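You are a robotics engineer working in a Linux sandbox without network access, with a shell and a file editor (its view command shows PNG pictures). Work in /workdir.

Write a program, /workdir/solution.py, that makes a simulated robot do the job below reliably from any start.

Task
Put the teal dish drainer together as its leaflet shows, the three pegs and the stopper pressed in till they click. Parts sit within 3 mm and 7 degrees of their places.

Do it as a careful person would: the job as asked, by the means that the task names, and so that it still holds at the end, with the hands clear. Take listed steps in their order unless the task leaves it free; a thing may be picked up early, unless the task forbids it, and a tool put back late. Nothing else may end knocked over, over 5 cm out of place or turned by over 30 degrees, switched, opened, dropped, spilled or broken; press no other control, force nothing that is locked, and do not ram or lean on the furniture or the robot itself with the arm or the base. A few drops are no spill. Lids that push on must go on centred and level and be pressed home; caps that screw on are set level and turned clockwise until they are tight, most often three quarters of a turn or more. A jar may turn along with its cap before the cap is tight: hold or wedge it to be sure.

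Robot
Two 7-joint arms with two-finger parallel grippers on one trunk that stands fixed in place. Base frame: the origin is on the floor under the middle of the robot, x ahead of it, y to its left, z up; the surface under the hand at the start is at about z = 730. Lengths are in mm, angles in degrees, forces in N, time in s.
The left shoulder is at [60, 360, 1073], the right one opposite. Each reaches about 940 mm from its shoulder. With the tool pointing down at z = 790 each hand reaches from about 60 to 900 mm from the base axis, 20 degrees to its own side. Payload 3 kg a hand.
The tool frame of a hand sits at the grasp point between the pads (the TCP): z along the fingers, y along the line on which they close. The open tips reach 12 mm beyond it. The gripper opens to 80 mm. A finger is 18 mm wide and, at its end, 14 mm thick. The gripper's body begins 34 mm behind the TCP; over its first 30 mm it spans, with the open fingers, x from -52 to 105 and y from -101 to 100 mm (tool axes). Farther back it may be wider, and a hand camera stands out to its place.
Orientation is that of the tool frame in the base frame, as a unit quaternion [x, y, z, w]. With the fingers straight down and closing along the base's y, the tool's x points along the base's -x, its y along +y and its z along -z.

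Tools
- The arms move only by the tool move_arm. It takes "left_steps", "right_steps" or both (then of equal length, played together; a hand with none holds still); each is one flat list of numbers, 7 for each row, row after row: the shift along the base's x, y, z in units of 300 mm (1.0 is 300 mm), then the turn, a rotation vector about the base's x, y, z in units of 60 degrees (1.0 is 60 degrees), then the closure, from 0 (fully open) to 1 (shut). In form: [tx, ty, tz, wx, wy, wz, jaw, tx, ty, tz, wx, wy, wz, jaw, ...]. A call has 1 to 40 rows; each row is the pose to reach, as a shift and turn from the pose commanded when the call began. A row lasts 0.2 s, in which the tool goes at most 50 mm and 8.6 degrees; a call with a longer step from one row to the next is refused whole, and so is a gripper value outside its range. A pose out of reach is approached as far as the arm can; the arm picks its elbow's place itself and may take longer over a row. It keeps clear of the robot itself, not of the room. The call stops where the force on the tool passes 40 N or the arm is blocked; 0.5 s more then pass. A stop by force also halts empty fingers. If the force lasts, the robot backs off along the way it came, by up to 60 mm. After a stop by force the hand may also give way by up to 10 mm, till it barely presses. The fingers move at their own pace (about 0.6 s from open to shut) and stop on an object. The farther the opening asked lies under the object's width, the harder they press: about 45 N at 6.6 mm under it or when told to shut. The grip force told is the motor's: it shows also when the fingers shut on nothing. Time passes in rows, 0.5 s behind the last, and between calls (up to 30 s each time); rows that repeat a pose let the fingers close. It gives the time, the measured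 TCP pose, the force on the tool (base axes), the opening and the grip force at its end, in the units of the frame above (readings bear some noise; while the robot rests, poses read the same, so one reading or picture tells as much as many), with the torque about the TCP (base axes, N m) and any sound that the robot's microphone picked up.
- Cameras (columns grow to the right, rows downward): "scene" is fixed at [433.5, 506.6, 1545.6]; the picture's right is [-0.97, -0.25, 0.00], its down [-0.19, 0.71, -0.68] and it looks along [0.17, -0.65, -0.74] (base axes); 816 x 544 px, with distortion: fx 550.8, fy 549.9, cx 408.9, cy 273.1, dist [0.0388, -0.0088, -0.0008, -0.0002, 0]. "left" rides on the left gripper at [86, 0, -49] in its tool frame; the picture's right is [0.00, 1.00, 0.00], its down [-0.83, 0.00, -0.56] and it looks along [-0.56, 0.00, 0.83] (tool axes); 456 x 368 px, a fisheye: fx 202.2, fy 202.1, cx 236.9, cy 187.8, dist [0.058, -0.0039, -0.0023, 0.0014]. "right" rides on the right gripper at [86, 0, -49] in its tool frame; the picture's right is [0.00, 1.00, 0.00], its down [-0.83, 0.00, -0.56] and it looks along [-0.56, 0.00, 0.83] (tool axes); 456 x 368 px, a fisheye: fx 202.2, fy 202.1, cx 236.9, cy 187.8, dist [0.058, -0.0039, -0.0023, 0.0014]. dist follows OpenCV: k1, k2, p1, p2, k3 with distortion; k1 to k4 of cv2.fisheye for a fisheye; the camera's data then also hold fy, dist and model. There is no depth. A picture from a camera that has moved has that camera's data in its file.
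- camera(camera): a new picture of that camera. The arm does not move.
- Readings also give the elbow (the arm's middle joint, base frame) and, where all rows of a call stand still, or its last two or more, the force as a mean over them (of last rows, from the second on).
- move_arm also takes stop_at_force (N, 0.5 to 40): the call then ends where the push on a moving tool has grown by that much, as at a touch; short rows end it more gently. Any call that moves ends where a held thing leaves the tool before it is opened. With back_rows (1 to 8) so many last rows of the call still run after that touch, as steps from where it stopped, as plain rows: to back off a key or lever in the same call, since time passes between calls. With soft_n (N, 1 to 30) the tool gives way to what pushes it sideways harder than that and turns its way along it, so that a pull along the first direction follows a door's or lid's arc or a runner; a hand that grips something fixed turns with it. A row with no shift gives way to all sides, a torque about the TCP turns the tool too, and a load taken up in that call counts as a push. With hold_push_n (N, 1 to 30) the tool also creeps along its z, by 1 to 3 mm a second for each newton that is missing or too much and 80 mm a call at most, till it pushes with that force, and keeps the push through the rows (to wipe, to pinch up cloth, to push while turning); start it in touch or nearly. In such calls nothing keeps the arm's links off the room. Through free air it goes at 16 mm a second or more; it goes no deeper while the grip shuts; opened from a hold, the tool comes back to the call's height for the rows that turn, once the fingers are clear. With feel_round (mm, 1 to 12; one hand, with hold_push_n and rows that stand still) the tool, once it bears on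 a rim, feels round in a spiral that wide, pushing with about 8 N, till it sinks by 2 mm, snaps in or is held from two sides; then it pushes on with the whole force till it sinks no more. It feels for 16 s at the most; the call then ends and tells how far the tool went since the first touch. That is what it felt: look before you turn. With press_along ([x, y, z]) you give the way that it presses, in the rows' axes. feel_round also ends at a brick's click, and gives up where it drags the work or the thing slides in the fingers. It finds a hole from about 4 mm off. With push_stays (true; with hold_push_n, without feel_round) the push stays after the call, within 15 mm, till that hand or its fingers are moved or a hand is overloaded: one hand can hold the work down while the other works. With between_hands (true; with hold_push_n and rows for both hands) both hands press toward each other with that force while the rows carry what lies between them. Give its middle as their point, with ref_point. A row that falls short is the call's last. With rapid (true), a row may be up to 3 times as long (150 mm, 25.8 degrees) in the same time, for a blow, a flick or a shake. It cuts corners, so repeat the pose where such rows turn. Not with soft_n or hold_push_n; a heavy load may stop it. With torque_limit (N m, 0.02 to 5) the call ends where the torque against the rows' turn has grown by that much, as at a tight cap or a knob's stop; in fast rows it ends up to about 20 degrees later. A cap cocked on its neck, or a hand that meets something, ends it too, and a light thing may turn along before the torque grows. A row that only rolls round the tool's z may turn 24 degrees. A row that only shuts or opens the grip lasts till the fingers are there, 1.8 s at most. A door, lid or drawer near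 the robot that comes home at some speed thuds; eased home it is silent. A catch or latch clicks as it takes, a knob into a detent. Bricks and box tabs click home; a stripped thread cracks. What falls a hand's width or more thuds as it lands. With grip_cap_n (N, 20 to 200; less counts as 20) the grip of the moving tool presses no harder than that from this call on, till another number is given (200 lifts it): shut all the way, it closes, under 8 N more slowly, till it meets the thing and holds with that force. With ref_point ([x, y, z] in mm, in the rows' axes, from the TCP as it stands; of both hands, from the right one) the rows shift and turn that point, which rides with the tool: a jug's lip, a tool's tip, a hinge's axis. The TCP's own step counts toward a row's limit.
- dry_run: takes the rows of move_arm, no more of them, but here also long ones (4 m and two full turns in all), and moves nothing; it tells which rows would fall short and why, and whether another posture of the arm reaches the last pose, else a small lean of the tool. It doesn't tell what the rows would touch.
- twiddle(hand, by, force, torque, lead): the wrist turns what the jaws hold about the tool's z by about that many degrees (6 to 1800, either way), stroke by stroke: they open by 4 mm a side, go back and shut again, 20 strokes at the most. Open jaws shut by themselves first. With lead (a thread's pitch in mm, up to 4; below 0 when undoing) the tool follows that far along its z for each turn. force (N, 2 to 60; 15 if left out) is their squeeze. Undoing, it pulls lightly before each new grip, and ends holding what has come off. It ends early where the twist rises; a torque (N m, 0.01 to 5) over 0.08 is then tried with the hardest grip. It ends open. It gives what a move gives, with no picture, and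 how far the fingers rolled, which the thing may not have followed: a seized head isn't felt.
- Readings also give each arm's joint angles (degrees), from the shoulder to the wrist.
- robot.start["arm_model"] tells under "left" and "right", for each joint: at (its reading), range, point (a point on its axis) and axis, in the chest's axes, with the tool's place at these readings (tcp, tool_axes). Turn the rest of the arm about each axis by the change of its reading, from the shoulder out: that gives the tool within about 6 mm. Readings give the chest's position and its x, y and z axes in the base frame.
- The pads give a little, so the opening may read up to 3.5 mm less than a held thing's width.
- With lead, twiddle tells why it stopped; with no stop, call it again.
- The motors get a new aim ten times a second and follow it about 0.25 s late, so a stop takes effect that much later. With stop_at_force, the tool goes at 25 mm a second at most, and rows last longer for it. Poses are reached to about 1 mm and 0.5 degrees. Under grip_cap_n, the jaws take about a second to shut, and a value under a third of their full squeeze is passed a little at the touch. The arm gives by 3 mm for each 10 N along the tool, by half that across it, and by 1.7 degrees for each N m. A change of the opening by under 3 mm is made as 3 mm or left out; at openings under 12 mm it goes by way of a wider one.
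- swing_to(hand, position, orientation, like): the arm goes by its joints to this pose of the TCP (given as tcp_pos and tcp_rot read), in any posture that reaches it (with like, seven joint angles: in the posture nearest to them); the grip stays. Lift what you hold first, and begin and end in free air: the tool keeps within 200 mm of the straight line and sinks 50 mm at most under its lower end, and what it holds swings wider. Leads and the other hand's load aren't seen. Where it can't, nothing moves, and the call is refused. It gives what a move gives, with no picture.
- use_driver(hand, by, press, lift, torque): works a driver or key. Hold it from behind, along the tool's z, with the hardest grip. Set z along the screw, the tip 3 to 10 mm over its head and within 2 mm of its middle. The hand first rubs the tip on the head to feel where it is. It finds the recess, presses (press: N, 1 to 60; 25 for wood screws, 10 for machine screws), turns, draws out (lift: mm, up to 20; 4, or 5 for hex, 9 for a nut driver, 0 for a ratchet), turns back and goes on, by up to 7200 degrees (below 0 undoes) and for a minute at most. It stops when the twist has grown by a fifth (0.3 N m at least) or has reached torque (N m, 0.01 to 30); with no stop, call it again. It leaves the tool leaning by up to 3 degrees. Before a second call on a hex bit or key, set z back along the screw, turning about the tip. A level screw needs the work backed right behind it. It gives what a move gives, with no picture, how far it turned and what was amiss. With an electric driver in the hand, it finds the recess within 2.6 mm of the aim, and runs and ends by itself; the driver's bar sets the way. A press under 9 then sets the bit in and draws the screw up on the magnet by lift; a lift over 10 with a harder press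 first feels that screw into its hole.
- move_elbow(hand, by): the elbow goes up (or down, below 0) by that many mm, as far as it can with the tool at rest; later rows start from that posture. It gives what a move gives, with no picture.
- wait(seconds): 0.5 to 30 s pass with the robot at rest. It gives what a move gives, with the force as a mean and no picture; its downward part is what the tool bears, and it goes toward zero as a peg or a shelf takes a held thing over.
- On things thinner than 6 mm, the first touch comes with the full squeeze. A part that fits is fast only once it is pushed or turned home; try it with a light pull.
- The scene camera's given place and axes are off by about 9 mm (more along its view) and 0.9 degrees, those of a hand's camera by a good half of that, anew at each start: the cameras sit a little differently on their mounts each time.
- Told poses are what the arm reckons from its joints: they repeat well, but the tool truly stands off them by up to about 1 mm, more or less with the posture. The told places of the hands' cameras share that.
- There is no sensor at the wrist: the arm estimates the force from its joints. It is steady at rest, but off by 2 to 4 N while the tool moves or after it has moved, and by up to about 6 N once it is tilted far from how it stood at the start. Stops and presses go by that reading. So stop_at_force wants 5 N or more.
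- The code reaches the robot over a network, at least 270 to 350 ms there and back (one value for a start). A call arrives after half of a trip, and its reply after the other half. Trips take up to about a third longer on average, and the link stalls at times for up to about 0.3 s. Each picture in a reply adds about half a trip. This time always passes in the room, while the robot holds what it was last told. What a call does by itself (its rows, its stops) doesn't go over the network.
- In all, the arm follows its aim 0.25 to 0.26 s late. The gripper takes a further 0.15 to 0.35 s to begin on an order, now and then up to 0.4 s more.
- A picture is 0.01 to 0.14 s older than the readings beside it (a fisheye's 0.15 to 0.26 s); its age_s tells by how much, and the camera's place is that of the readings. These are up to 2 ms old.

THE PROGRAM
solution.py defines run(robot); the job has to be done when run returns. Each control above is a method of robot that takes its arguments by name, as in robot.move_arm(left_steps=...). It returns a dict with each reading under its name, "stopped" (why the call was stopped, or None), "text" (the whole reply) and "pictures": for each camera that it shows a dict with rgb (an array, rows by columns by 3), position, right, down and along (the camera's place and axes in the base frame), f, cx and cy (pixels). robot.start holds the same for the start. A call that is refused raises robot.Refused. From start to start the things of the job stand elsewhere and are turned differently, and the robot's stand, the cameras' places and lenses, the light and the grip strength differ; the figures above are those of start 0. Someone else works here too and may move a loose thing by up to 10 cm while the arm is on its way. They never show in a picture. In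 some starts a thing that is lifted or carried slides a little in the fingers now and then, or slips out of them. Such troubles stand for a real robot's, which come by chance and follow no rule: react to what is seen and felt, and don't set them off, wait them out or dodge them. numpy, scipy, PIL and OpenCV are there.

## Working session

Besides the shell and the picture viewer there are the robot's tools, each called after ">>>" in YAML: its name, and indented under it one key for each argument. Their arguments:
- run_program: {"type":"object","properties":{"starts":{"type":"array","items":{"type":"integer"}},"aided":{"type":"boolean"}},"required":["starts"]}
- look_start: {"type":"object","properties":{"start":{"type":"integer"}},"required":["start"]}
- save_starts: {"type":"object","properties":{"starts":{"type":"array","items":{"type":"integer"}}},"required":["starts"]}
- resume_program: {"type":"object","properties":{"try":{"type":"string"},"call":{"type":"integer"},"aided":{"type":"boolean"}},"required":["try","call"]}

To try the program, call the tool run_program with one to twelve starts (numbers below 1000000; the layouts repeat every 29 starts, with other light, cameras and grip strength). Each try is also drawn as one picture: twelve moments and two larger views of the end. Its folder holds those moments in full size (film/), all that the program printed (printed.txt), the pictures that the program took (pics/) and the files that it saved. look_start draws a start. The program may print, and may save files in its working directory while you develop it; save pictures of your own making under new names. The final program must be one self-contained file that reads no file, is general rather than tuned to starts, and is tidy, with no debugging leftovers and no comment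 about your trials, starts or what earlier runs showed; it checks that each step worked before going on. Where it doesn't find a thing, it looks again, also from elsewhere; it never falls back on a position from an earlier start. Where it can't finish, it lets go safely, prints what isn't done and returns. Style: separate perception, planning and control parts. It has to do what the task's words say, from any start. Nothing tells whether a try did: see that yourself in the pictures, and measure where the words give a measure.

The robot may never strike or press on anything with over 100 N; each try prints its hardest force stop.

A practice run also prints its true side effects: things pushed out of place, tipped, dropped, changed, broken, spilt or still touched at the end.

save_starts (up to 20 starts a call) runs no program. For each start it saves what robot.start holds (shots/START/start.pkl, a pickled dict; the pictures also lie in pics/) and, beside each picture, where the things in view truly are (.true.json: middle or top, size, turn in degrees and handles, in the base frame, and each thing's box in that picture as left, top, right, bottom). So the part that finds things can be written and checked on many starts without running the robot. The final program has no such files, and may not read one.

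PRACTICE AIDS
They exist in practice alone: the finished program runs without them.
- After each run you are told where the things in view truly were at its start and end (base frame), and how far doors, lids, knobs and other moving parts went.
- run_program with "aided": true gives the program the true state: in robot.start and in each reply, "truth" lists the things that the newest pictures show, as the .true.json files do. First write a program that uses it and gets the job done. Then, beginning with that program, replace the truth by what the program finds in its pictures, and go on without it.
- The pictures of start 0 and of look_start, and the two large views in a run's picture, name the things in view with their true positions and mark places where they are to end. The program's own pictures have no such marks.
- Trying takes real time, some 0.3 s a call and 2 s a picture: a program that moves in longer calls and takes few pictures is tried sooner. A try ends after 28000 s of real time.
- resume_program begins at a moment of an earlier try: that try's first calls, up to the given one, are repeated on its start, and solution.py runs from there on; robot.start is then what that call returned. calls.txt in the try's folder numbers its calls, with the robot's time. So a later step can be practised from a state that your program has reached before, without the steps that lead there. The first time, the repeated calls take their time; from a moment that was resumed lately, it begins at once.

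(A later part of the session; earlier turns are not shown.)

```bash
cd /workdir && cat src/g_job.py
```

```text
# ======================================================================================================
# Control: the job
# ======================================================================================================

OVERVIEW = ((520, 180, 970), (600, 400, 970), (770, 330, 960), (780, 70, 950))
AROUND_BASE = ((65, 10, 220), (0, 25, 260), (0, -20, 200), (-75, 10, 220), (-150, 0, 220))    # yaw, lean, distance
AROUND_SPOT = ((30, 10, 200), (-45, -15, 200), (-120, 0, 200))
SWING_HEIGHT = 940.0
HOVER = 12.0
PATIENCE = 7        # how many rounds in a row may pass without headway

# Where a part is tried, one after the other, if it does not go in: along and across the fingers, and its yaw.
PROBES = ((0, 0, 0), (0, 0, 0), (1.1, 0, 0), (-1.1, 0, 0), (0, 0.9, 0), (0, -0.9, 0), (1.5, 1.2, 0), (-1.5, -1.2, 0),
          (-1.5, 1.2, 0), (1.5, -1.2, 0), (2.4, 0, 0), (-2.4, 0, 0), (0, 2, 0), (0, -2, 0))
SLOT_PROBES = ((0, 0, 0), (0, 0, 0), (0, 0.5, 0), (0, -0.5, 0), (0, 0, 0.8), (0, 0, -0.8), (0, 1, 0), (0, -1, 0),
               (0, 0.5, -1), (0, -0.5, 1), (0, -0.5, -1), (0, 0.5, 1), (0, 1.5, 0), (0, -1.5, 0))


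@dataclass
class Load:
    """A part in a hand."""
    side: str
    part: Thing
    grip: np.ndarray                # the tool's pose in the part's frame, as last measured
    width: float = None
    first_grip: np.ndarray = None   # the same as it was taken
    stance: np.ndarray = None       # the part's pose when the fingers closed on it


class Assembly:
    """Builds the drainer."""

    def __init__(self, robot):
        self.rig, self.world, self.load = Rig(robot), World(), None

    # ---- Looking round

    def tour(self, stations):
        """Takes a picture at each of the poses that `stations` gives for a side, with one hand after the other."""
        views = []
        for side in SIDES:
            self.rig.jaws(side, 80)
            for pose in stations(side):
                if np.isfinite(strain(side, pose)):
                    self.rig.move(side, [pose])
                    views.append(self.rig.look(side))
            self.rig.move(side, [rest_pose(side)])
            self.rig.straighten(side)
        return views

    def survey(self, round_number):
        """Looks at the whole table, from other places in each round, and finds out anew where everything is."""
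        for side in SIDES:
            self.rest(side)
        aside = (0, -1, 1)[round_number % 3]
        views = self.tour(lambda side: [tool_pose((x - 30 * abs(aside), y * SIDES[side], z), 25 * aside)
                                        for x, y, z in OVERVIEW])
        guess = Chart(views).guesses(BASE.shape, BASE.cues, (0, 180), 1)[0]
        views += self.tour(lambda side: [lookout(guess[:3, 3], yaw * SIDES[side] + 15 * aside, lean, distance)
                                         for yaw, lean, distance in AROUND_BASE])
        if not self.world.things:
            pose, borne = calibrate(views, guess)
            DEBUG.append(("calibrate", np.round(borne, 2), pose))
            if min(borne, default=0) < BASE.sure:
                self.rig.forget_mounts()
                raise Trouble("the pictures of the base do not agree")
            self.world.stock(pose)
        self.world.update(views)
        for part in self.world.lost():
            spots = self.world.spots(part, self.world.chart_for(part.kind, views))
            for pose in [] if part.last_seen is None else [part.last_seen]:
                if all(np.linalg.norm(spot[:2] - pose[:2, 3]) > 60 for spot in spots):
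                    spots.append((pose @ part.kind.middle)[:3, 3])
            self.world.find(part, views + [view for spot in spots for view in self.inspect(spot)])

    def inspect(self, spot):
        """Takes pictures of a spot from close by and from several sides."""
        rig, relief, views = self.rig, Relief(self.world), []
        for side in SIDES:
            for yaw, lean, distance in AROUND_SPOT:
                goal = lookout(spot, yaw * SIDES[side], lean, distance)
                corners = self.way(side, rig.pose(side), goal, 80, relief=relief)
                if self.feasible(side, corners):
                    rig.move(side, corners)
                    views.append(rig.look(side))
            self.rest(side)
        return views

    # ---- Moving about

    def way(self, side, start, goal, opening, load=None, relief=None):
        points = carry(inverse(load.grip), load.part.kind.shape.skin) if load else None
        relief = relief or Relief(self.world, [load.part] if load else ())
        return route(side, start, goal, relief, opening, self.rig.spheres(other(side)), points)

    def feasible(self, side, corners):
        return bool(corners) and self.rig.reaches(side, self.rig.path(side, corners, 42))

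    def travel(self, side, goal):
        """Takes a hand up and across to straight above a pose, clear of everything."""
        load = self.load if self.load and self.load.side == side else None
        corners = self.way(side, self.rig.pose(side), goal, self.rig.width(side), load)
        if corners is None:
            raise Trouble(f"the {side} hand has no free way")
        self.rig.move(side, corners[:-1], 30 if load else 42)

    def rest(self, side):
        """Takes a hand out of the way. An arm that gets stuck in its posture is swung there by its joints."""
        rig, here = self.rig, self.rig.pose(side)
        if gap(here, rest_pose(side)) > 5:
            high = at_height(here, max(here[2, 3], SWING_HEIGHT))
            corners = self.world.things and self.way(side, high, rest_pose(side), rig.width(side))
            stopped = rig.play(side, rig.path(side, corners or [high, rest_pose(side)], 42))
            if stopped or rig.pose(side)[2, 3] < SWING_HEIGHT - 20:
                raise Trouble(f"the {side} arm did not get out of the way: {stopped or 'it fell short'}")
        rig.straighten(side)

    def approach(self, side, goal, part, short=0):
        """Moves slowly to a pose. Only its last `short` mm may be barred."""
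        if gap(self.rig.pose(side), goal) > 1 and self.rig.feel(side, goal) and gap(self.rig.pose(side), goal) > short:
            raise Trouble(f"the {side} hand met something on its way to the {part.kind.name}")

    def come_over(self, side, part, tool, opening):
        """Brings a hand over a part, looks whether it and its neighbours are still there, and comes to just
        above the pose `tool` in its frame."""
        rig = self.rig
        rig.openings[side] = opening
        self.travel(side, at_height(part.pose @ tool, part.top + 50))
        self.approach(side, at_height(part.pose @ tool, part.top + 50), part)
        view = rig.look(side)
        there = self.world.track(part.root, [view], within=2 if part.stray else 6)
        if moved := self.world.moved(view) if there else part:
            raise Trouble(f"the {moved.kind.name} is not where it was")
        self.approach(side, at_height(part.pose @ tool, part.top + 22), part)

    # ---- Taking

    def holds(self, load):
        return abs(self.rig.width(load.side) - load.width + 0.8) < 1.9

    def grasp(self, side, part, pose, width):
        """Shuts the fingers on a part that is at a pose, and gives it as a load. They centre it between them."""
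        rig, opening = self.rig, self.rig.openings[side]
        grip = inverse(pose) @ rig.pose(side)
        rig.jaws(side, 0)
        load = Load(side, part, grip, width, grip, pose)
        if not self.holds(load):
            rig.jaws(side, opening)
            raise Trouble(f"the fingers did not close on the {part.kind.name}")
        return load

    def take(self, side, part, grip, opening, width, swing=np.eye(4), lands=False):
        """Picks a part up; see `Pinch` for the arguments."""
        rig, deeper = self.rig, 3 * lands
        self.come_over(side, part, swing @ grip, opening)
        pose = part.pose @ swing
        self.approach(side, raised(pose @ grip, -deeper), part, 2 * deeper)
        across = (inverse(pose @ grip) @ rig.pose(side))[1, 3] * rig.pose(side)[:3, 1]
        self.load = self.grasp(side, part, frame(across) @ pose, width)
        part.lose()
        rig.move(side, [raised(rig.pose(side), 26)], 7)

    def pinch(self, way):
        self.take(way.side, way.part, way.grip, way.opening, way.width, way.swing, way.lands)

    def rescue(self, plan):
        """Picks a fallen part up and passes it to the other hand, which takes it by its top."""
        rig, transfer = self.rig, plan.transfer
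        giver, taker, part = plan.pinch.side, transfer.side, transfer.part
        self.pinch(plan.pinch)
        self.travel(giver, plan.meeting @ plan.pinch.grip)
        rig.move(giver, [plan.meeting @ plan.pinch.grip])
        rig.openings[taker] = transfer.opening
        far, near = (transfer.grip @ shift(z=-back) for back in (2 * APPROACH, APPROACH))
        self.travel(taker, plan.meeting @ far)
        rig.move(taker, [plan.meeting @ far, plan.meeting @ near], 30)
        views, expected = [rig.look(side) for side in SIDES], rig.pose(giver) @ inverse(self.load.grip)
        (pose, borne), (_, otherwise) = (tumble(views, part.kind, guess, within=4, degrees=8)
                                         for guess in (expected, flipped(part.kind, expected)))
        DEBUG.append(("NOTE meet", (round(borne, 2), round(otherwise, 2)), inverse(plan.meeting) @ pose))
        if borne < max(SURE, otherwise - 0.05) or not self.holds(self.load):
            raise Trouble(f"the {part.kind.name} does not lie in the {giver} hand as it should")
        rig.move(taker, [pose @ near], 15)
        self.approach(taker, pose @ transfer.grip, part)
        self.load = self.grasp(taker, part, rig.pose(taker) @ inverse(transfer.grip), part.kind.handling.width)
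        self.load.stance = np.eye(4)
        rig.jaws(giver, min(80, plan.pinch.width + 10))
        rig.move(giver, [rig.pose(giver) @ shift(z=-APPROACH)], 15)
        rig.play(giver, rig.path(giver, [rig.pose(giver) @ shift(z=-APPROACH)], 30))
        self.rest(giver)
        self.rest(taker)

    def drag(self, plan):
        """Slides a part under the fingertips."""
        rig, side, part = self.rig, plan.side, plan.part
        self.come_over(side, part, plan.footing @ plan.touch, plan.opening)
        start = part.pose @ plan.footing
        rig.feel(side, raised(start @ plan.touch, -5), 2, 5)
        rig.press(side, 8)
        if abs((rig.pose(side) - start @ plan.touch)[2, 3]) > (8 if part.stray else 3.5):
            raise Trouble(f"the fingertips did not land on the {part.kind.name}")
        way = slide(start, plan.goal, 7) + [plan.goal] * 2
        stopped = rig.press(side, 8, [footing @ plan.touch for footing in way])
        rig.move(side, [raised(rig.pose(side), 50)], 12)
        lag = turn("z", wrap(yaw_of(start) - yaw_of(plan.goal)) / 2)
        moves = [footing @ inverse(start) for footing in [start, plan.goal @ lag] + slide(start, plan.goal, 20)]
        if stopped or not self.world.track(part, [rig.look(side)], within=14, moves=moves):
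            raise Trouble(f"the {part.kind.name} did not follow the fingers")

    # ---- Setting down

    def post_observer(self):
        """Brings the free hand to where it sees the held part from the side. Tells whether it did."""
        load, side, relief = self.load, other(self.load.side), Relief(self.world)
        holder = self.rig.pose(load.side)
        self.rig.openings[side] = 80
        for goal in viewpoints(side, load.part.kind, holder @ inverse(load.grip), holder, self.world, relief)[:8]:
            corners = self.way(side, self.rig.pose(side), goal, 80, relief=relief)
            if self.feasible(side, corners):
                self.rig.move(side, corners)
                return True
        return False

    def measure(self, host, observed):
        """Measures the held part and what it is to go into, in the same pictures."""
        load, world, rig = self.load, self.world, self.rig
        if not self.holds(load):
            raise Trouble(f"the {load.part.kind.name} slipped out of the fingers")
        tool = rig.pose(load.side)
        views = [rig.look(side) for side in (load.side, other(load.side))[:1 + observed]]
        held = [(load.part.kind.shape, tool @ inverse(load.grip))]
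        if not world.track(host.root, views, held):
            raise Trouble(f"the {host.root.kind.name} is not where it was")
        load.grip = world.register(host, load.part, load.first_grip, tool, views)

    def set_in(self, host, goal, entry, clicks=False):
        """Brings the held part to its place `goal` in a host, and feels it in. A part that is to click stops
        a little short of it."""
        load, rig = self.load, self.rig
        side, kind = load.side, load.part.kind
        descent = [(entry + 7, 4, 7), (entry + 2.5, 3, 7), (max(entry - 9, -2), 1.6, 6)]    # height, stride, force
        if entry > 7:
            descent.append((-2, 2 if entry < 25 else 4, 8))

        def tool_at(height, probe=(0, 0, 0)):
            tool = raised(host.pose @ goal @ turn("z", probe[2]), height) @ load.grip
            across = unit(tool[:3, 1] * [1, 1, 0])
            return frame(probe[0] * np.cross(across, UP) + probe[1] * across) @ tool

        def height_left():
            return rig.pose(side)[2, 3] - tool_at(0)[2, 3]

        self.travel(side, tool_at(entry + HOVER))
        if rig.feel(side, tool_at(entry + HOVER)):
            rig.move(side, [raised(rig.pose(side), HOVER)], 7)
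        observed, rig.clicked, barred = self.post_observer(), False, 0
        for probe in SLOT_PROBES if kind is PARTITION else PROBES:
            self.measure(host, observed)
            for height, stride, force in descent:
                if rig.feel(side, tool_at(height, probe), stride, force):
                    break
            DEBUG.append(("touch", (round(height_left(), 1), (rig.pose(side) - tool_at(0, probe))[:2, 3].round(1)), np.eye(4)))
            if height_left() < max(entry - (0.8 if clicks else 2.5), 3):
                rig.press(side, 10)
                DEBUG.append(("touch", ("p", round(height_left(), 1)), np.eye(4)))
                if rig.clicked or height_left() < 3.3:
                    return
            barred += height_left() > entry + 4
            rig.move(side, [raised(rig.pose(side), max(HOVER, entry + HOVER - height_left()))], 7)
            if barred > 1:
                raise Trouble(f"something is in the way of the {kind.name}")
        raise Trouble(f"the {kind.name} does not go in")

    def let_go(self, host, place):
        load, rig = self.load, self.rig
        rig.press(load.side, 2)
        rig.jaws(load.side, min(80, load.width + load.part.kind.handling.release))
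        load.part.host, load.part.place, self.load = host, place, None
        rig.move(load.side, [at_height(rig.pose(load.side), load.part.top + above) for above in (20, 65)], 12)

    def set_down(self, suits=None):
        """Sets the held part on a free spot of the table; on one that suits, if there is such a test and spot."""
        load, rig = self.load, self.rig
        spots = list(itertools.islice(free_spots(self.world, load.side, load.part, load.grip, load.stance), 40))
        for pose in itertools.chain(filter(suits, spots) if suits else (), spots):
            if self.feasible(load.side, self.way(load.side, rig.pose(load.side), pose @ load.grip, load.width, load)):
                self.travel(load.side, pose @ load.grip)
                rig.feel(load.side, raised(pose @ load.grip, -3), 4)
                return self.let_go(None, pose)
        raise Trouble(f"there is no place to put the {load.part.kind.name} down")

    def put_away(self):
        """Puts what a hand still holds back into its block, or else on the table."""
        load = self.load
        if load and not self.holds(load):
            load.part.last_seen, self.load = self.rig.pose(load.side) @ inverse(load.grip), None
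        if not self.load:
            return
        self.rest(other(load.side))
        self.rest(load.side)
        if load.part.home and tilt_of(load.grip @ DOWN) < 45:
            block, place = load.part.home
            try:
                self.set_in(block, place, block.kind.height - place[2, 3])
                return self.let_go(block, place)
            except Trouble as trouble:
                print(f"The {load.part.kind.name} does not go back: {trouble}.")
                self.rest(other(load.side))
        self.set_down()

    def press_home(self, part):
        """Presses a part that stands in its seat with the shut fingertips, till it clicks."""
        rig = self.rig
        for side, touch in thumbs(self.world, part)[:10]:
            if self.feasible(side, self.way(side, rig.pose(side), part.pose @ touch, 0)):
                break
        else:
            raise Trouble(f"no hand can press the {part.kind.name}")
        self.come_over(side, part, touch, 0)
        rig.feel(side, raised(part.pose @ touch, -3), 1.6, 6)
        height, rig.clicked = (rig.pose(side) - part.pose @ touch)[2, 3], False
        for force in (12, 22, 30, 30) if -2 < height < 5.5 else ():
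            if not rig.clicked:
                rig.press(side, force, soft_n=2)
        DEBUG.append((f"NOTE thumb {height:.1f} {rig.clicked}", "", np.eye(4)))
        rig.move(side, [raised(rig.pose(side), 40)], 8)
        part.clicked = rig.clicked
        if not part.clicked:
            part.lose()
            raise Trouble(f"the {part.kind.name} did not click")

    # ---- The steps

    def choose_transfer(self, parts, host, seat):
        """The best of the transfers that the arm can carry out from where it is."""
        for transfer in itertools.islice(transfers(self.world, parts, host, seat), 25):
            side, part = transfer.side, transfer.part
            taking, setting = part.pose @ transfer.grip, host.pose @ transfer.goal @ transfer.grip
            there = self.way(side, self.rig.pose(side), taking, transfer.opening)
            back = there and self.way(side, taking, setting, part.kind.handling.width, Load(side, part, transfer.grip))
            if back and self.feasible(side, there + back):
                return transfer
        return None

    def can_pinch(self, pinch, then=()):
        taking = pinch.part.pose @ pinch.swing @ pinch.grip
        there = self.way(pinch.side, self.rig.pose(pinch.side), taking, pinch.opening)
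        return bool(there) and self.feasible(pinch.side, there + [there[-2], *then])

    def choose_rescue(self, ways, host, seat):
        """The first of the rescues that both arms can carry out from where they are."""
        relief = Relief(self.world)
        for plan in itertools.islice(rescues(self.world, ways, host, seat), 40):
            transfer, giving, taking = plan.transfer, plan.meeting @ plan.pinch.grip, plan.meeting @ plan.transfer.grip
            coming = route(transfer.side, self.rig.pose(transfer.side), taking @ shift(z=-2 * APPROACH), relief,
                           transfer.opening, arm_spheres(plan.pinch.side, giving))
            setting = host.pose @ transfer.goal @ transfer.grip
            if coming and self.can_pinch(plan.pinch, [giving, giving @ shift(z=-1.5 * APPROACH)]):
                if all(self.feasible(transfer.side, way) for way in (coming + [taking], [raised(setting, 100), setting])):
                    return plan
        return None

    def move_into_the_open(self, ways, host, seat):
        """Picks a part up in one of the ways, and sets it down where it can be taken for its seat.
        Tells whether it did."""
        pinch = next(filter(self.can_pinch, ways[:15]), None)
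        if pinch:
            DEBUG.append(("plan", ("RELOCATE", pinch.side, round(pinch.cost, 1)), pinch.grip))
            self.pinch(pinch)
            self.set_down(lambda pose: can_be_brought(self.world, Thing(pinch.part.kind, pose), host, seat))
            self.rest(pinch.side)
        return bool(pinch)

    def bring_nearer(self, parts):
        """Slides one of the parts to where it is easier to take. Tells whether it did."""
        for plan in drags(self.world, parts)[:10]:
            start = plan.part.pose @ plan.footing
            there = self.way(plan.side, self.rig.pose(plan.side), start @ plan.touch, plan.opening)
            if there and self.feasible(plan.side, there + [plan.goal @ plan.touch]):
                DEBUG.append(("plan", ("DRAG", plan.side, round(plan.cost, 1), plan.opening, plan.goal[:2, 3].round()), plan.touch))
                self.drag(plan)
                self.rest(plan.side)
                return True
        return False

    def fetch(self, parts, host, seat):
        """Gets one of the parts into a hand, if need be after moving it. Gives the place in the host to which
        that hand can bring it, or None if no hand gets at any of them."""
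        kind, loose = parts[0].kind, [part for part in parts if part.host is None]
        transfer = self.choose_transfer(parts, host, seat)
        for _ in range(6):
            if transfer and (transfer.cost < AWKWARD or kind is not RAIL) or not loose:
                break
            ways = pinches(self.world, loose[0]) if not transfer and (kind is not RAIL or loose[0].stray) else []
            if plan := self.choose_rescue(ways, host, seat):
                DEBUG.append(("plan", ("RESCUE", plan.pinch.side, round(plan.pinch.cost, 1), plan.pinch.opening), plan.pinch.grip))
                self.rescue(plan)
                return plan.transfer.goal
            if not (self.move_into_the_open(ways, host, seat) or self.bring_nearer(loose)):
                break
            transfer = self.choose_transfer(parts, host, seat)
        if transfer:
            DEBUG.append(("plan", (kind.name, transfer.side, round(transfer.cost, 1)), transfer.grip))
            self.take(transfer.side, transfer.part, transfer.grip, transfer.opening, kind.handling.width)
        return transfer and transfer.goal

    def put_in(self, parts, host, seat):
        """Brings one of the parts into a seat, one that has strayed if possible, and looks whether it stays
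        there. Gives that part."""
        for some in [[part] for part in parts if part.stray] + [[part for part in parts if not part.stray]]:
            if some and (goal := self.fetch(some, host, seat)) is not None:
                break
        else:
            raise Trouble(f"no hand can get at the {parts[0].kind.name}")
        rig = self.rig
        side, part, handling = self.load.side, self.load.part, self.load.part.kind.handling
        self.set_in(host, goal, handling.entry, handling.clicks)
        if handling.clicks and not rig.clicked:
            rig.press(side, 20)
        self.let_go(host, goal)
        views, part.clicked = [rig.look(side)], rig.clicked
        self.rest(other(side))
        self.rest(side)
        if not self.world.track(host.root, views) or not (self.world.confirm(part, views) or part.clicked):
            part.lose()
            raise Trouble(f"the {part.kind.name} does not seem to sit in its place")
        return part

    def build_in(self, kind, host, seat):
        """Does one step."""
        parts = [part for part in self.world.all(kind) if part.seat is None and not part.missing]
        if not parts:
            raise Trouble(f"no {kind.name} is to be seen")
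        part = next((part for part in parts if sits(kind, inverse(host.pose) @ part.pose, seat)), None)
        if part:
            part.host, part.place = host, level_under(inverse(host.pose) @ part.pose, seat[2, 3])
        else:
            part = self.put_in(parts, host, seat)
        if kind.handling.clicks and not part.clicked:
            self.press_home(part)
        part.seat = seat
        for side in SIDES:
            self.rest(side)

    def run(self):
        """Works in rounds: a survey, then the steps that it shows to be open, till they are done or something
        goes wrong. The job is done when a survey shows none."""
        most_built, last_headway = 0, 0
        for round_number in itertools.count():
            try:
                self.put_away()
                self.survey(round_number)
                if not self.world.open_steps():
                    print("The drainer is together.")
                    return
                while steps := self.world.open_steps():
                    self.build_in(*steps[0])
            except (Trouble, self.rig.robot.Refused) as trouble:
                print(f"Looking again, as {trouble}.")
            built = sum(thing.seat is not None for thing in self.world.things)
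            if built > most_built:
                most_built, last_headway = built, round_number
            if round_number - last_headway >= PATIENCE:
                return self.give_up()

    def give_up(self):
        try:
            self.put_away()
            for side in SIDES:
                self.rest(side)
        except (Trouble, self.rig.robot.Refused) as trouble:
            print(f"The hands are not clear, as {trouble}.")
        steps = self.world.open_steps() if self.world.things else STEPS
        print("Not built in:", ", ".join(kind.name for kind, _, _ in steps) or "nothing, but the last check is open")


def run(robot):
    Assembly(robot).run()
```

```bash
cd /workdir && cat src/d_world.py
```

```text
# ======================================================================================================
# Perception: finding things on the table, and keeping track of them
# ======================================================================================================

TABLE = 730.0
CELL = 2.0
AREA_X, AREA_Y = np.arange(330, 1050, CELL), np.arange(-640, 512, CELL)
SURE = 0.42
NOWHERE = shift(-1000)


@dataclass(eq=False)
class Thing:
    """A thing in the room. One that stands in another, its host, has its place in the host's frame."""
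    kind: Kind
    place: np.ndarray
    host: "Thing" = None
    home: tuple = None          # the block that it came in, and its place there
    seat: np.ndarray = None     # its seat in its host, once it is built in
    clicked: bool = False
    last_seen: np.ndarray = None

    @property
    def pose(self):
        return self.host.pose @ self.place if self.host else self.place

    @property
    def root(self):
        """The free-standing thing that it stands in, or itself."""
        return self.host.root if self.host else self

    @property
    def body(self):
        return self.kind.shape, self.pose

    @property
    def top(self):
        return carry(self.pose, self.kind.shape.corners)[:, 2].max()

    @property
    def missing(self):
        return self.root.place is NOWHERE

    @property
    def stray(self):
        """Whether it is a part that stands neither in something nor as it should on the table."""
        at_rest = self.home is None and gap(self.place, on_table(self.place)) < 2 and tilt_of(self.place) < 5
        return self.host is None and not self.missing and not at_rest

    def lose(self):
        if not self.missing:
            self.last_seen = self.pose
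        self.host, self.place, self.seat = None, NOWHERE, None


class Chart:
    """Several views laid over each other on level planes. What truly lies in a plane coincides there.
    A view doesn't count where a blocker stands before a point, or where a look-alike stands before or behind it."""

    def __init__(self, views, blockers=(), look_alikes=()):
        self.views, self.blockers, self.look_alikes, self.layers = views, blockers, look_alikes, {}

    def shows(self, view, points, hand_margin):
        seen = view.sees(points, self.blockers, hand_margin)
        seen[seen] = ~hidden(view.eye, 3 * points[seen] - 2 * view.eye, self.look_alikes, 2)
        return seen

    def tinted(self, tint, points):
        """For each point, the share of the views that show it in a tint, out of those that count."""
        total, count = 0, 0.3
        for view in self.views:
            seen = self.shows(view, points, 1.5)
            total += seen * ndimage.map_coordinates(getattr(view, tint), view.project(points).T[::-1], order=1)
            count += seen
        return total / count

    def layer(self, name, height):
        if (name, height) not in self.layers:
            points = grid(AREA_X, AREA_Y, [TABLE + height]).reshape(len(AREA_X), len(AREA_Y), 3)
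            sparse = points[2::4, 2::4].reshape(-1, 3)
            total, weights = 0, 0.15
            for view in self.views:
                rays = view.eye - sparse
                weight = self.shows(view, sparse, 6) * unit(rays)[:, 2] * 300 ** 2 / (rays * rays).sum(1)
                weight = np.kron(np.minimum(weight, 1).reshape(len(AREA_X) // 4, -1), np.ones((4, 4)))
                at = view.project(points)
                total = total + weight * (self.edges(view, at) if name == "edges" else look_up(getattr(view, name), at))
                weights = weights + weight
            self.layers[name, height] = (total / weights).astype(np.complex64 if name == "edges" else np.float32)
        return self.layers[name, height]

    @staticmethod
    def edges(view, at):
        """Edge strength and direction, as complex numbers with twice the direction's angle."""
        image = cv2.GaussianBlur(look_up(view.rgb, at), (0, 0), 0.6)
        scale = 8 * (cv2.GaussianBlur(image, (0, 0), 2).mean(2, keepdims=True) + 20)
        squared = (((cv2.Sobel(image, -1, 0, 1) + 1j * cv2.Sobel(image, -1, 1, 0)) / scale) ** 2).sum(2)
        return squared / (np.abs(squared) + 0.05 ** 2)

    def spots(self, tint, weights, count=2):
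        """The middles of the patches of a tint that weigh most, given a weight for each cell."""
        heights = np.array([4, 12, 21, 30])
        filled = np.dstack([ndimage.binary_opening(self.layer(tint, z) > 0.65) & (weights > 0) for z in heights])
        labels = ndimage.label(filled)[0]
        masses = np.bincount(labels.ravel(), np.repeat(weights, len(heights)))[1:]
        cells = [np.nonzero(labels == label) for label in np.argsort(-masses)[:count] + 1]
        return [np.array([AREA_X[i].mean(), AREA_Y[j].mean(), TABLE + heights[k].mean()]) for i, j, k in cells]

    def guesses(self, shape, cues, yaws, count):
        """The level poses at which the shape's outlines and sections match the layers best."""
        stencils = [stencil(shape, *cue) for cue in cues]
        spectra = [fft.fft2(self.layer(*cue).astype(np.complex64)) for cue in cues]
        best, best_yaw = np.full(spectra[0].shape, -9.0), np.zeros(spectra[0].shape)
        step = np.degrees(2 * CELL / max(np.abs(places).max() for places, _ in stencils))
        for yaw in np.arange(yaws[0], yaws[1] + 0.1, step):
            spin, product = np.exp(1j * np.radians(yaw)), 0
            for (name, _), (places, weights), spectrum in zip(cues, stencils, spectra):
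                kernel, cells = np.zeros_like(spectrum), np.round(places * spin / CELL)
                np.add.at(kernel, (cells.real.astype(int), cells.imag.astype(int)),
                          weights * (spin ** 2 if name == "edges" else 1))
                product = product + spectrum * fft.fft2(kernel).conj()
            merit = fft.ifft2(product).real
            best_yaw[merit > best] = yaw
            best = np.maximum(best, merit)
        peaks = np.argwhere(best == ndimage.maximum_filter(best, 11))
        peaks = peaks[np.argsort(-best[tuple(peaks.T)])][:count]
        return [level(AREA_X[i], AREA_Y[j], TABLE, best_yaw[i, j]) for i, j in peaks]


def footprints(bodies, margin):
    """The chart's cells that lie under one of the (shape, pose) bodies, or within a margin of it."""
    covered = np.zeros((len(AREA_X), len(AREA_Y)), np.uint8)
    for shape, pose in bodies:
        cells = (carry(pose, shape.corners)[:, 1::-1] - [AREA_Y[0], AREA_X[0]]) / CELL
        cv2.fillConvexPoly(covered, cv2.convexHull(cells.round().astype(np.int32)), 1)
    return cv2.distanceTransform(1 - covered, cv2.DIST_L2, 5) <= margin / CELL


def from_above(shape):
    """The more or less level edge samples that show from above."""
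    samples = shape.shown(2000 * UP)
    return samples[np.abs(samples[:, 5]) < 0.5]


def stencil(shape, layer, height):
    """Places (as complex numbers) and weights that pick the shape out of a chart's layer."""
    if layer == "edges":
        rows = from_above(shape)
        rows = rows[np.abs(rows[:, 2] - height) < 3]
        return rows[:, :2] @ [1, 1j], -(rows[:, 3:5] @ [1, 1j]) ** 2 / len(rows)
    xs, ys = (np.arange(-limit, limit + 1) for limit in np.abs(shape.corners[:, :2]).max(0).round() + 14)
    places = grid(xs, ys)
    distance = ndimage.distance_transform_edt(~shape.section(places, height).reshape(len(xs), -1)).ravel()
    inside, around = distance == 0, (distance > 4) & (distance < 12)
    return (places @ [1, 1j])[inside | around], (inside / inside.sum() - around / around.sum())[inside | around]


def on_table(pose):
    return level_under(pose, TABLE)


def settle(views, shape, pose, blockers=(), within=6, round_thing=False):
    """Fits a level shape that lies within some mm of the given pose. Gives its pose and its support."""
    degrees = 0 if round_thing else min(20, np.degrees(within / np.abs(shape.corners[:, :2]).max()))
    place = Estimate(pose, (30, 30, 0), (0, 0, 3 * degrees))
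    sightings = [Sighting(view, shape, place, blockers) for view in views]
    steps = min(8, round(within / 1.5))
    search(sightings, changes(x=(within, steps), y=(within, steps), rz=(degrees, steps)))
    borne = fit(sightings, (3, 2, 1.5))
    return place.pose, borne


def rim_support(views, pose, blockers):
    """What the stopper's rims add to its support. Against its own dark body they show only in some lights."""
    sightings = [Sighting(view, STOPPER_RIMS, Estimate(pose), blockers, hand_margin=0.7) for view in views]
    outer = 1
    for sighting in sightings:
        eye = carry(inverse(pose), sighting.view.eye)
        inner = STOPPER_RIMS.stops(eye, 3 * (sighting.points - eye), -1.2)
        sighting.points, sighting.tangents = sighting.points[inner], sighting.tangents[inner]
        outer += (~inner).sum()
    return (support(sightings) - 0.2) * sum(len(sighting.points) for sighting in sightings) / outer


def tumble(views, kind, pose, blockers=(), within=6, degrees=14, trials=3000):
    """Fits a part that may be shifted and turned any way from the given pose. Gives its pose and its support,
    with more weight on what tells which way up it is: its top and bottom, or the stopper's rims."""
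    shape, turns = kind.shape.at(inverse(kind.middle)), degrees * np.array([1, 1, kind.period > 0])
    shape.silhouette_only = kind is STOPPER
    place = Estimate(pose @ kind.middle, 3 * within, 3 * turns)
    sightings = [Sighting(view, shape, place, blockers, hand_margin=0.7) for view in views]
    scatter = np.random.default_rng(0).normal(0, 0.5, (trials, 6)) * np.append([within] * 3, np.radians(turns))
    for share in (1, 0.4):
        search(sightings, np.vstack([np.zeros(6), share * scatter]))
    borne = fit(sightings, (3, 2, 1.5, 1.5))
    pose = place.pose @ inverse(kind.middle)
    if kind is STOPPER:
        return pose, borne + rim_support(views, pose, blockers)
    shape.samples = shape.samples[np.abs(shape.samples[:, 2]) > 0.3 * kind.height]
    for sighting in sightings:
        sighting.select()
    return pose, (borne + support(sightings)) / 2


def best_views(views, shape, pose, blockers, count=7):
    """The views that show most of a shape, and show it largest."""
    def worth(view):
        return len(Sighting(view, shape, Estimate(pose), blockers).points) / np.linalg.norm(view.eye - pose[:3, 3])
    return sorted(views, key=worth, reverse=True)[:count]


def resting(shape, degrees):
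    """How a shape, tipped about its x axis, rests on a level surface."""
    corners = carry(turn("x", degrees), shape.corners)
    return shift(0, -(corners[:, 1].min() + corners[:, 1].max()) / 2, -corners[:, 2].min()) @ turn("x", degrees)


def lying(chart, kind):
    """Poses at which a bar, on any of its faces and at any height, matches the edges in a chart."""
    found = []
    for degrees, floor in itertools.product((0, 90), (0, FLOOR, 14, 20, 26)):
        rest = raised(resting(kind.shape, degrees), floor)
        shape = kind.shape.at(rest)
        for guess in chart.guesses(shape, [("edges", shape.corners[:, 2].max().round())], (0, 180), 3):
            views = best_views(chart.views, shape, guess, chart.blockers, 5)
            pose, borne = settle(views, shape, guess, chart.blockers, 5)
            found.append((pose @ rest, borne * rests(kind.shape, pose @ rest, chart.blockers)))
    return [pose for pose, _ in sorted(found, key=lambda pair: -pair[1])[:6]]


def embed(chart, kind, spot):
    """Poses near a spot, turned any way, at which a part lies most wholly within what all views show in its tint."""
    random = np.random.default_rng(0)
    skin = random.permutation(carry(inverse(kind.middle), kind.shape.skin))[:100]
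    step = np.linalg.norm(skin, axis=1).max() / 20
    cells, corner = grid(*[np.arange(64)] * 3), spot - 32 * step
    near = Chart(best_views(chart.views, kind.shape, frame(spot), chart.blockers, 8), chart.blockers, chart.look_alikes)
    volume = np.concatenate([near.tinted(kind.tint, points) ** 2 * (points[:, 2] > TABLE)
                             for points in np.split(corner + step * cells, 8)])

    def merit(places, turns):
        at = places[:, None] + skin @ turns.as_matrix().transpose(0, 2, 1) / step
        return ndimage.map_coordinates(volume.reshape(64, 64, 64), at.transpose(2, 0, 1), order=1).mean(1)

    places = random.choice(cells, 20000, p=(volume ** 3 + 1e-9) / (volume ** 3 + 1e-9).sum()).astype(float)
    turns = Rotation.random(len(places), random)
    best = np.argsort(-merit(places, turns))[:150]
    for spread in np.geomspace(2, 0.3, 6):
        places = np.repeat(places[best], 30, axis=0) + random.normal(0, spread, (4500, 3))
        turns = Rotation.from_rotvec(random.normal(0, spread / 14, (4500, 3))) * turns[np.repeat(best, 30)]
        merits = merit(places, turns)
        best = merits.reshape(150, 30).argmax(1) + 30 * np.arange(150)
    poses = []
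    for k in sorted(best, key=lambda k: -merits[k]):
        pose = frame(corner + step * places[k], turns[k].as_matrix())
        if merits[k] > max(0.3, 0.8 * merits.max()) and all(abs(pose[:3, 2] @ kept[:3, 2]) < 0.9 for kept in poses):
            poses.append(pose)
    DEBUG.append(("embed", np.round([merits.max()], 2), frame(spot)))
    return [pose @ inverse(kind.middle) for pose in poses[:12]]


def flipped(kind, pose):
    """The pose at which a part lies in the same place, the other way up."""
    return pose @ shift(z=kind.height) @ turn("x", 180)


def rests(shape, pose, bodies):
    """Whether a shape bears on the table or on one of the (shape, pose) bodies, and reaches into none of them."""
    points = carry(pose, shape.skin)
    close, sunk = (points[:, 2].min() < TABLE + margin or any(body.touches(carry(inverse(at), points), margin)
                                                              for body, at in bodies) for margin in (8, -4))
    return close and not sunk


def vacant(pose, bodies):
    """Whether none of the (shape, pose) bodies takes up a place on the table."""
    return not any(gap(pose, at) < 18 or body.touches(carry(inverse(at) @ pose, [3 * UP]), 0) for body, at in bodies)


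def laid_flat(kind, pose):
    """A fitted pose without its small errors of tilt and height, if it lies flat on the table or in the base."""
    up = pose[2, :3]
    flat = pose @ kind.middle @ nudge([0, 0, 0, *np.cross(unit(up * (np.abs(up) > 0.07)), up)]) @ inverse(kind.middle)
    lowest = carry(flat, kind.shape.corners)[:, 2].min()
    return next((raised(flat, floor - lowest) for floor in (TABLE, TABLE + FLOOR) if abs(floor - lowest) < 3), pose)


def sits(kind, place, seat):
    """Whether a part's place is close enough to a seat."""
    off = inverse(seat @ kind.middle) @ place @ kind.middle
    turned = abs(wrap(yaw_of(off), 180)) if kind.period else 0
    return np.hypot(*off[:2, 3]) < 2.6 and off[2, 3] < 4 and tilt_of(off) < 5 and turned < 5


def ribs_across(views, pose):
    """The cup's pose, turned by a quarter if need be so that its ribs stand on its x axis."""
    def borne(candidate):
        return support([Sighting(view, RIBS, Estimate(candidate), [(PLAIN_CUP, candidate)]) for view in views])
    return max((pose, pose @ turn("z", 90)), key=borne)


def calibrate(views, guess):
    """Fits the base and the cameras' mounts together. Gives the base's pose and its support in each view."""
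    place = Estimate(guess, (30, 30, 0.5), (0.05, 0.05, 10))
    fit([Sighting(view, BASE_OUTLINE, place, hand_margin=8) for view in views], (20, 12, 8, 4), "teal")
    either_way = [Estimate(on_table(place.pose) @ turn("z", yaw), (5, 5, 0.2), (0.05, 0.05, 3)) for yaw in (0, 180)]
    place = max(either_way, key=lambda way: support([Sighting(view, BASE.shape, way) for view in views]))
    for view in views:
        view.slack = Estimate(np.eye(4), 0.3, 0.05)
    sightings = [Sighting(view, BASE.shape, place) for view in views]
    fit(sightings, (4, 3, 2, 1.5, 1.5))
    for view in views:
        view.slack.fix()
        view.mount.fix()
    return on_table(place.pose), [support([sighting]) for sighting in sightings if len(sighting.points) > 150]


class World:
    """What the robot believes to stand on the table."""

    def __init__(self):
        self.things = []
        self.clutter = np.zeros((len(AREA_X), len(AREA_Y)))
        self.scenery = self.clutter > 0     # where there was clutter from the first

    def stock(self, base_pose):
        """Enters the base, and the things that the kit comes with, so far without places."""
        self.things.append(Thing(BASE, base_pose))
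        for kind in LOOSE_KINDS:
            for _ in range(kind.count):
                thing = Thing(kind, NOWHERE)
                self.things += [thing] + [Thing(part, place, thing, (thing, place)) for part, place in kind.riders]

    def all(self, kind):
        return [thing for thing in self.things if thing.kind is kind]

    def lost(self):
        return [thing for thing in self.things if thing.kind.handling and thing.place is NOWHERE]

    def riders(self, host):
        direct = [thing for thing in self.things if thing.host is host]
        return direct + [rider for thing in direct for rider in self.riders(thing)]

    def bodies(self, without=()):
        return [thing.body for thing in self.things if thing not in without and not thing.missing]

    def besides(self, host):
        return self.bodies([host] + self.riders(host))

    def whole(self, host, origin):
        """The shape of a thing with all that stands in it, in the frame `origin`."""
        shape = Shape()
        for thing in [host] + self.riders(host):
            shape.join(thing.kind.shape, inverse(origin) @ thing.pose)
        return shape

    def open_steps(self):
        """What is still to be built in, in the leaflet's order: the kind of part, its host and its seat."""
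        steps = []
        for kind, host_kind, seats in STEPS:
            host = self.all(host_kind)[0]
            free = [seat for seat in seats if not any(part.seat is seat for part in self.all(kind))]
            if kind is DIVIDER:
                free.sort(key=lambda seat: -(host.pose @ seat)[1, 3])
            steps += [(kind, host, seat) for seat in free]
        return steps

    # ---- From a survey of the whole table

    def update(self, views):
        """Finds out anew where everything is."""
        chart = Chart(views)
        for thing in [thing for thing in self.things if thing.host is None and thing.kind is not LEAFLET]:
            if not self.locate(thing, chart) and thing.kind.handling:
                thing.lose()
        if not self.all(LEAFLET):
            self.locate_leaflet(chart)
        for part in [thing for thing in self.things if thing.host and not thing.missing]:
            if not self.confirm(part, best_views(views, *part.body, self.bodies([part]))):
                for thing in self.riders(part) + [part]:
                    thing.lose()
        self.measure_clutter(views)

    def locate(self, thing, chart):
        """Searches for a thing that stands upright on the table. Tells whether it is there."""
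        kind, others = thing.kind, self.besides(thing)
        if not kind.cues:
            return False
        shape = self.whole(thing, thing.place)
        cues = [cue for cue in kind.cues if cue[0] == "edges" or cue[1] < shape.corners[:, 2].max()]
        guesses = chart.guesses(shape, cues, (0, 360 if self.riders(thing) else kind.period), 5)
        if kind is BASE:
            guesses = [guesses[0], guesses[0] @ turn("z", 180)]
        found = [settle(chart.views, shape, guess, others, 5, kind.period == 0) for guess in guesses]
        if not thing.missing:
            pose, borne = settle(chart.views, shape, on_table(thing.place), others, 5, kind.period == 0)
            found.append((pose, borne + 0.03))
        pose, borne = max(((pose, borne * vacant(pose, others)) for pose, borne in found), key=lambda pair: pair[1])
        DEBUG.append((kind.name, [round(b, 2) for _, b in found], pose))
        if borne > kind.sure:
            thing.place = ribs_across(chart.views, pose) if kind is CUP else pose
        return borne > kind.sure

    def locate_leaflet(self, chart):
        """Finds the leaflet by the strip along its foot. If it isn't found, it counts as clutter."""
        guesses = chart.guesses(leaflet_foot_shape(), LEAFLET.cues, (-125, -55), 3)
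        found = [settle(chart.views, LEAFLET.shape, guess, self.bodies(), 8) for guess in guesses]
        pose, borne = max(found, key=lambda pair: pair[1])
        DEBUG.append(("leaflet", [round(b, 2) for _, b in found], pose))
        if borne > LEAFLET.sure:
            self.things.append(Thing(LEAFLET, pose))

    def confirm(self, part, views):
        """Tells whether a part stands in its host as it is believed to."""
        place = Estimate(part.place, 1.5, (1.5, 1.5, 2 if part.kind.period else 0))
        others = self.bodies([part])
        borne = fit([Sighting(view, part.kind.shape, place, others, part.host.pose) for view in views])
        DEBUG.append(("placed", f"{borne:.2f} {part.kind.name[:3]}", inverse(part.place) @ place.pose))
        return borne > SURE and sits(part.kind, place.pose, part.place)

    def chart_for(self, kind, views):
        look_alikes = [thing.body for thing in self.things
                       if kind.tint and kind.tint == thing.kind.tint and not thing.missing]
        return Chart(views, self.bodies(), look_alikes)

    def spots(self, part, chart):
        """Places where something has the tint of a lost part, though nothing known of that tint is there.
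        The base, whose shadows may pass for grey, is searched apart from the table."""
        barred = self.scenery | footprints([thing.body for thing in self.all(LEAFLET)], 20)
        weights = ~barred & (AREA_X < 920)[:, None] & (np.abs(AREA_Y) < 470)
        if part.last_seen is not None:
            distances = np.hypot(AREA_X[:, None] - part.last_seen[0, 3], AREA_Y - part.last_seen[1, 3])
            weights = weights / (1 + (distances / 120) ** 2)
        in_base = footprints([self.all(BASE)[0].body], 0)
        regions = (~in_base, in_base) if part.kind.tint else ()
        return [spot for region in regions for spot in chart.spots(part.kind.tint, weights * region)]

    def find(self, part, views):
        """Searches for a lost part: in its block or a seat, or lying on the table or on the kit."""
        kind, chart = part.kind, self.chart_for(part.kind, views)

        def fitted(pose, trials=3000, hidden_share=0.6):
            near = best_views(views, kind.shape, pose, chart.blockers)
            pose, borne = tumble(near, kind, pose, chart.blockers, trials=trials)
            shares = chart.tinted(kind.tint, carry(pose, kind.shape.skin)) if kind.tint else 1
            return pose, borne * min(1, np.quantile(shares, hidden_share) / 0.65)

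        def best_of(fits, count):
            return sorted((pair for pair in fits if rests(kind.shape, pair[0], chart.blockers)),
                          key=lambda pair: -pair[1])[:count]

        places = [host.pose @ raised(seat, by) for other, host, seat in self.open_steps() if other is kind
                  for by in (0, min(kind.handling.entry, 10))]
        places += [block.pose @ place for block, place in filter(None, [part.home])]
        found = [(pose, borne + 0.03) for place in places for pose, borne in [fitted(place, hidden_share=0.9)]
                 if gap(pose, place) < 7]
        guesses = ([] if kind.tint else lying(chart, kind)) + ([] if part.last_seen is None else [part.last_seen])
        for spot in self.spots(part, chart):
            poses = embed(chart, kind, spot) + [level(*spot[:2], TABLE + FLOOR / 2)]
            guesses += poses + [flipped(kind, pose) for pose in poses]
        rough = best_of((fitted(guess, 200) for guess in guesses), 4)
        fine = [fitted(pose) for pose, _ in rough] + [fitted(flipped(kind, pose)) for pose, _ in rough[:2]]
        found += [(laid_flat(kind, pose), borne) for pose, borne in best_of(rough + fine, 1)]
        pose, borne = max(found, key=lambda pair: pair[1], default=(None, 0))
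        DEBUG.append(("cands", [(pose[:3, 3].round(), round(tilt_of(pose)), round(borne, 2)) for pose, borne in found+rough+fine], np.eye(4)))
        DEBUG.append(("NOTE find " + kind.name, [round(float(b), 2) for _, b in found], pose if found else np.eye(4)))
        if borne > kind.sure - 0.1:
            part.place = ribs_across(views, pose) if kind is CUP else pose
            self.measure_clutter(views)

    def measure_clutter(self, views):
        """How high things may stand that are no part of the kit: up to where some view sees past them."""
        unknown = ~footprints(self.bodies(), 14)
        chart, standing = Chart(views, self.bodies()), unknown
        self.clutter[:] = 0
        for height, top in itertools.pairwise((3, 14, 28, 44, 62, 85, 115, 150, 270)):
            filled = ndimage.binary_opening(chart.layer("foreign", height) > 0.5)
            standing = ndimage.binary_dilation(standing, iterations=2) & filled & unknown
            self.clutter[standing] = top
        if not self.scenery.any() and not self.lost():
            self.scenery = ndimage.binary_dilation(self.clutter > 0, iterations=6)

    # ---- From a close look

    def track(self, thing, views, blockers=(), within=6, moves=(np.eye(4),)):
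        """Corrects the pose of a free-standing thing, which may have made one of some level moves, from new views.
        Tells whether it is there."""
        ground, round_thing = on_table(thing.place), thing.kind.period == 0 and abs(thing.place[2, 2]) > 0.98
        shape, others = self.whole(thing, ground), self.besides(thing) + list(blockers)
        found = [settle(views, shape, move @ ground, others, within, round_thing) for move in moves]
        pose, borne = max(found, key=lambda pair: pair[1])
        DEBUG.append(("track " + thing.kind.name, round(borne, 2), inverse(moves[-1] @ ground) @ pose))
        if borne > SURE:
            thing.place = pose @ inverse(ground) @ thing.place
        return borne > SURE

    def moved(self, view):
        """A thing that should be in plain sight in a view but isn't; None if there is none."""
        for thing in self.things:
            if thing.host is None and not thing.missing and thing.kind is not LEAFLET:
                place = Estimate(thing.place, (2, 2, 0), (0, 0, 1))
                sighting = Sighting(view, self.whole(thing, thing.place), place, self.besides(thing))
                if len(sighting.points) > 60 and fit([sighting], (2, 1.5)) < 0.33:
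                    return thing
        return None

    def held(self, part, grip, tool, views):
        """Finds how a part sits between the fingers: close to the grip that it was taken with, or sunk
        straight down, or slid along their faces and turned. Gives its sightings, placed in the tool's frame."""
        shape, others = part.kind.shape.at(inverse(grip)), self.bodies()
        depths = np.arange(-2, part.kind.height + FINGERTIP - grip[2, 3] - 1)
        sinking = np.outer(-depths, np.append(tool[2, :3], np.zeros(3)))
        sliding = (sinking[::2, None] + changes(x=(12, 7), ry=(18, 9))).reshape(-1, 6)
        found = []
        for doubt, deltas, shifts, turns in ((0, np.zeros((1, 6)), (0.7, 0.3, 0.3), 0.5),
                                             (0.04, sinking, (0.7, 0.3, 2), 0.5),
                                             (0.07, sliding, (4, 0.3, 4), (0.5, 4, 0.5))):
            place = Estimate(np.eye(4), shifts, turns)
            sightings = [Sighting(view, shape, place, others, tool, 0.7) for view in views]
            search(sightings, deltas)
            place.moved[:] = 0
            found.append((fit(sightings, (4, 3, 2, 1.5)) - doubt, sightings))
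            DEBUG.append(("dheld", round(found[-1][0] + doubt, 2), place.pose))
        borne, sightings = max(found, key=lambda pair: pair[0])
        return sightings if borne > 0.3 else []

    def register(self, host, part, grip, tool, views):
        """Fits a held part and the host that it is to go into together, as the first view, from the holding
        hand, has them. The other arm's reckoning may differ a little. Gives the tool's pose in the part's frame."""
        root, held = host.root, self.held(part, grip, tool, views)
        in_hand = held[0].place if held else Estimate(np.eye(4))
        blockers = [(part.kind.shape, tool @ in_hand.pose @ inverse(grip))]
        for view in views[1:]:
            view.slack = Estimate(np.eye(4), 1.0, 0.15)
        shape, place = self.whole(root, root.pose), Estimate(root.pose, (2, 2, 0.6), (0.12, 0.12, 1))
        fit(held + [Sighting(view, shape, place, self.besides(root) + blockers) for view in views])
        root.place = on_table(place.pose)
        if host is not root:
            inner = Estimate(level_under(host.place, host.seat[2, 3]), (1.5, 1.5, 0), (0, 0, 2))
            others = self.bodies([host]) + blockers
            fit(held + [Sighting(view, host.kind.shape, inner, others, place.pose) for view in views])
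            host.place = inner.pose
        return grip @ inverse(in_hand.pose)


DEBUG = []
```

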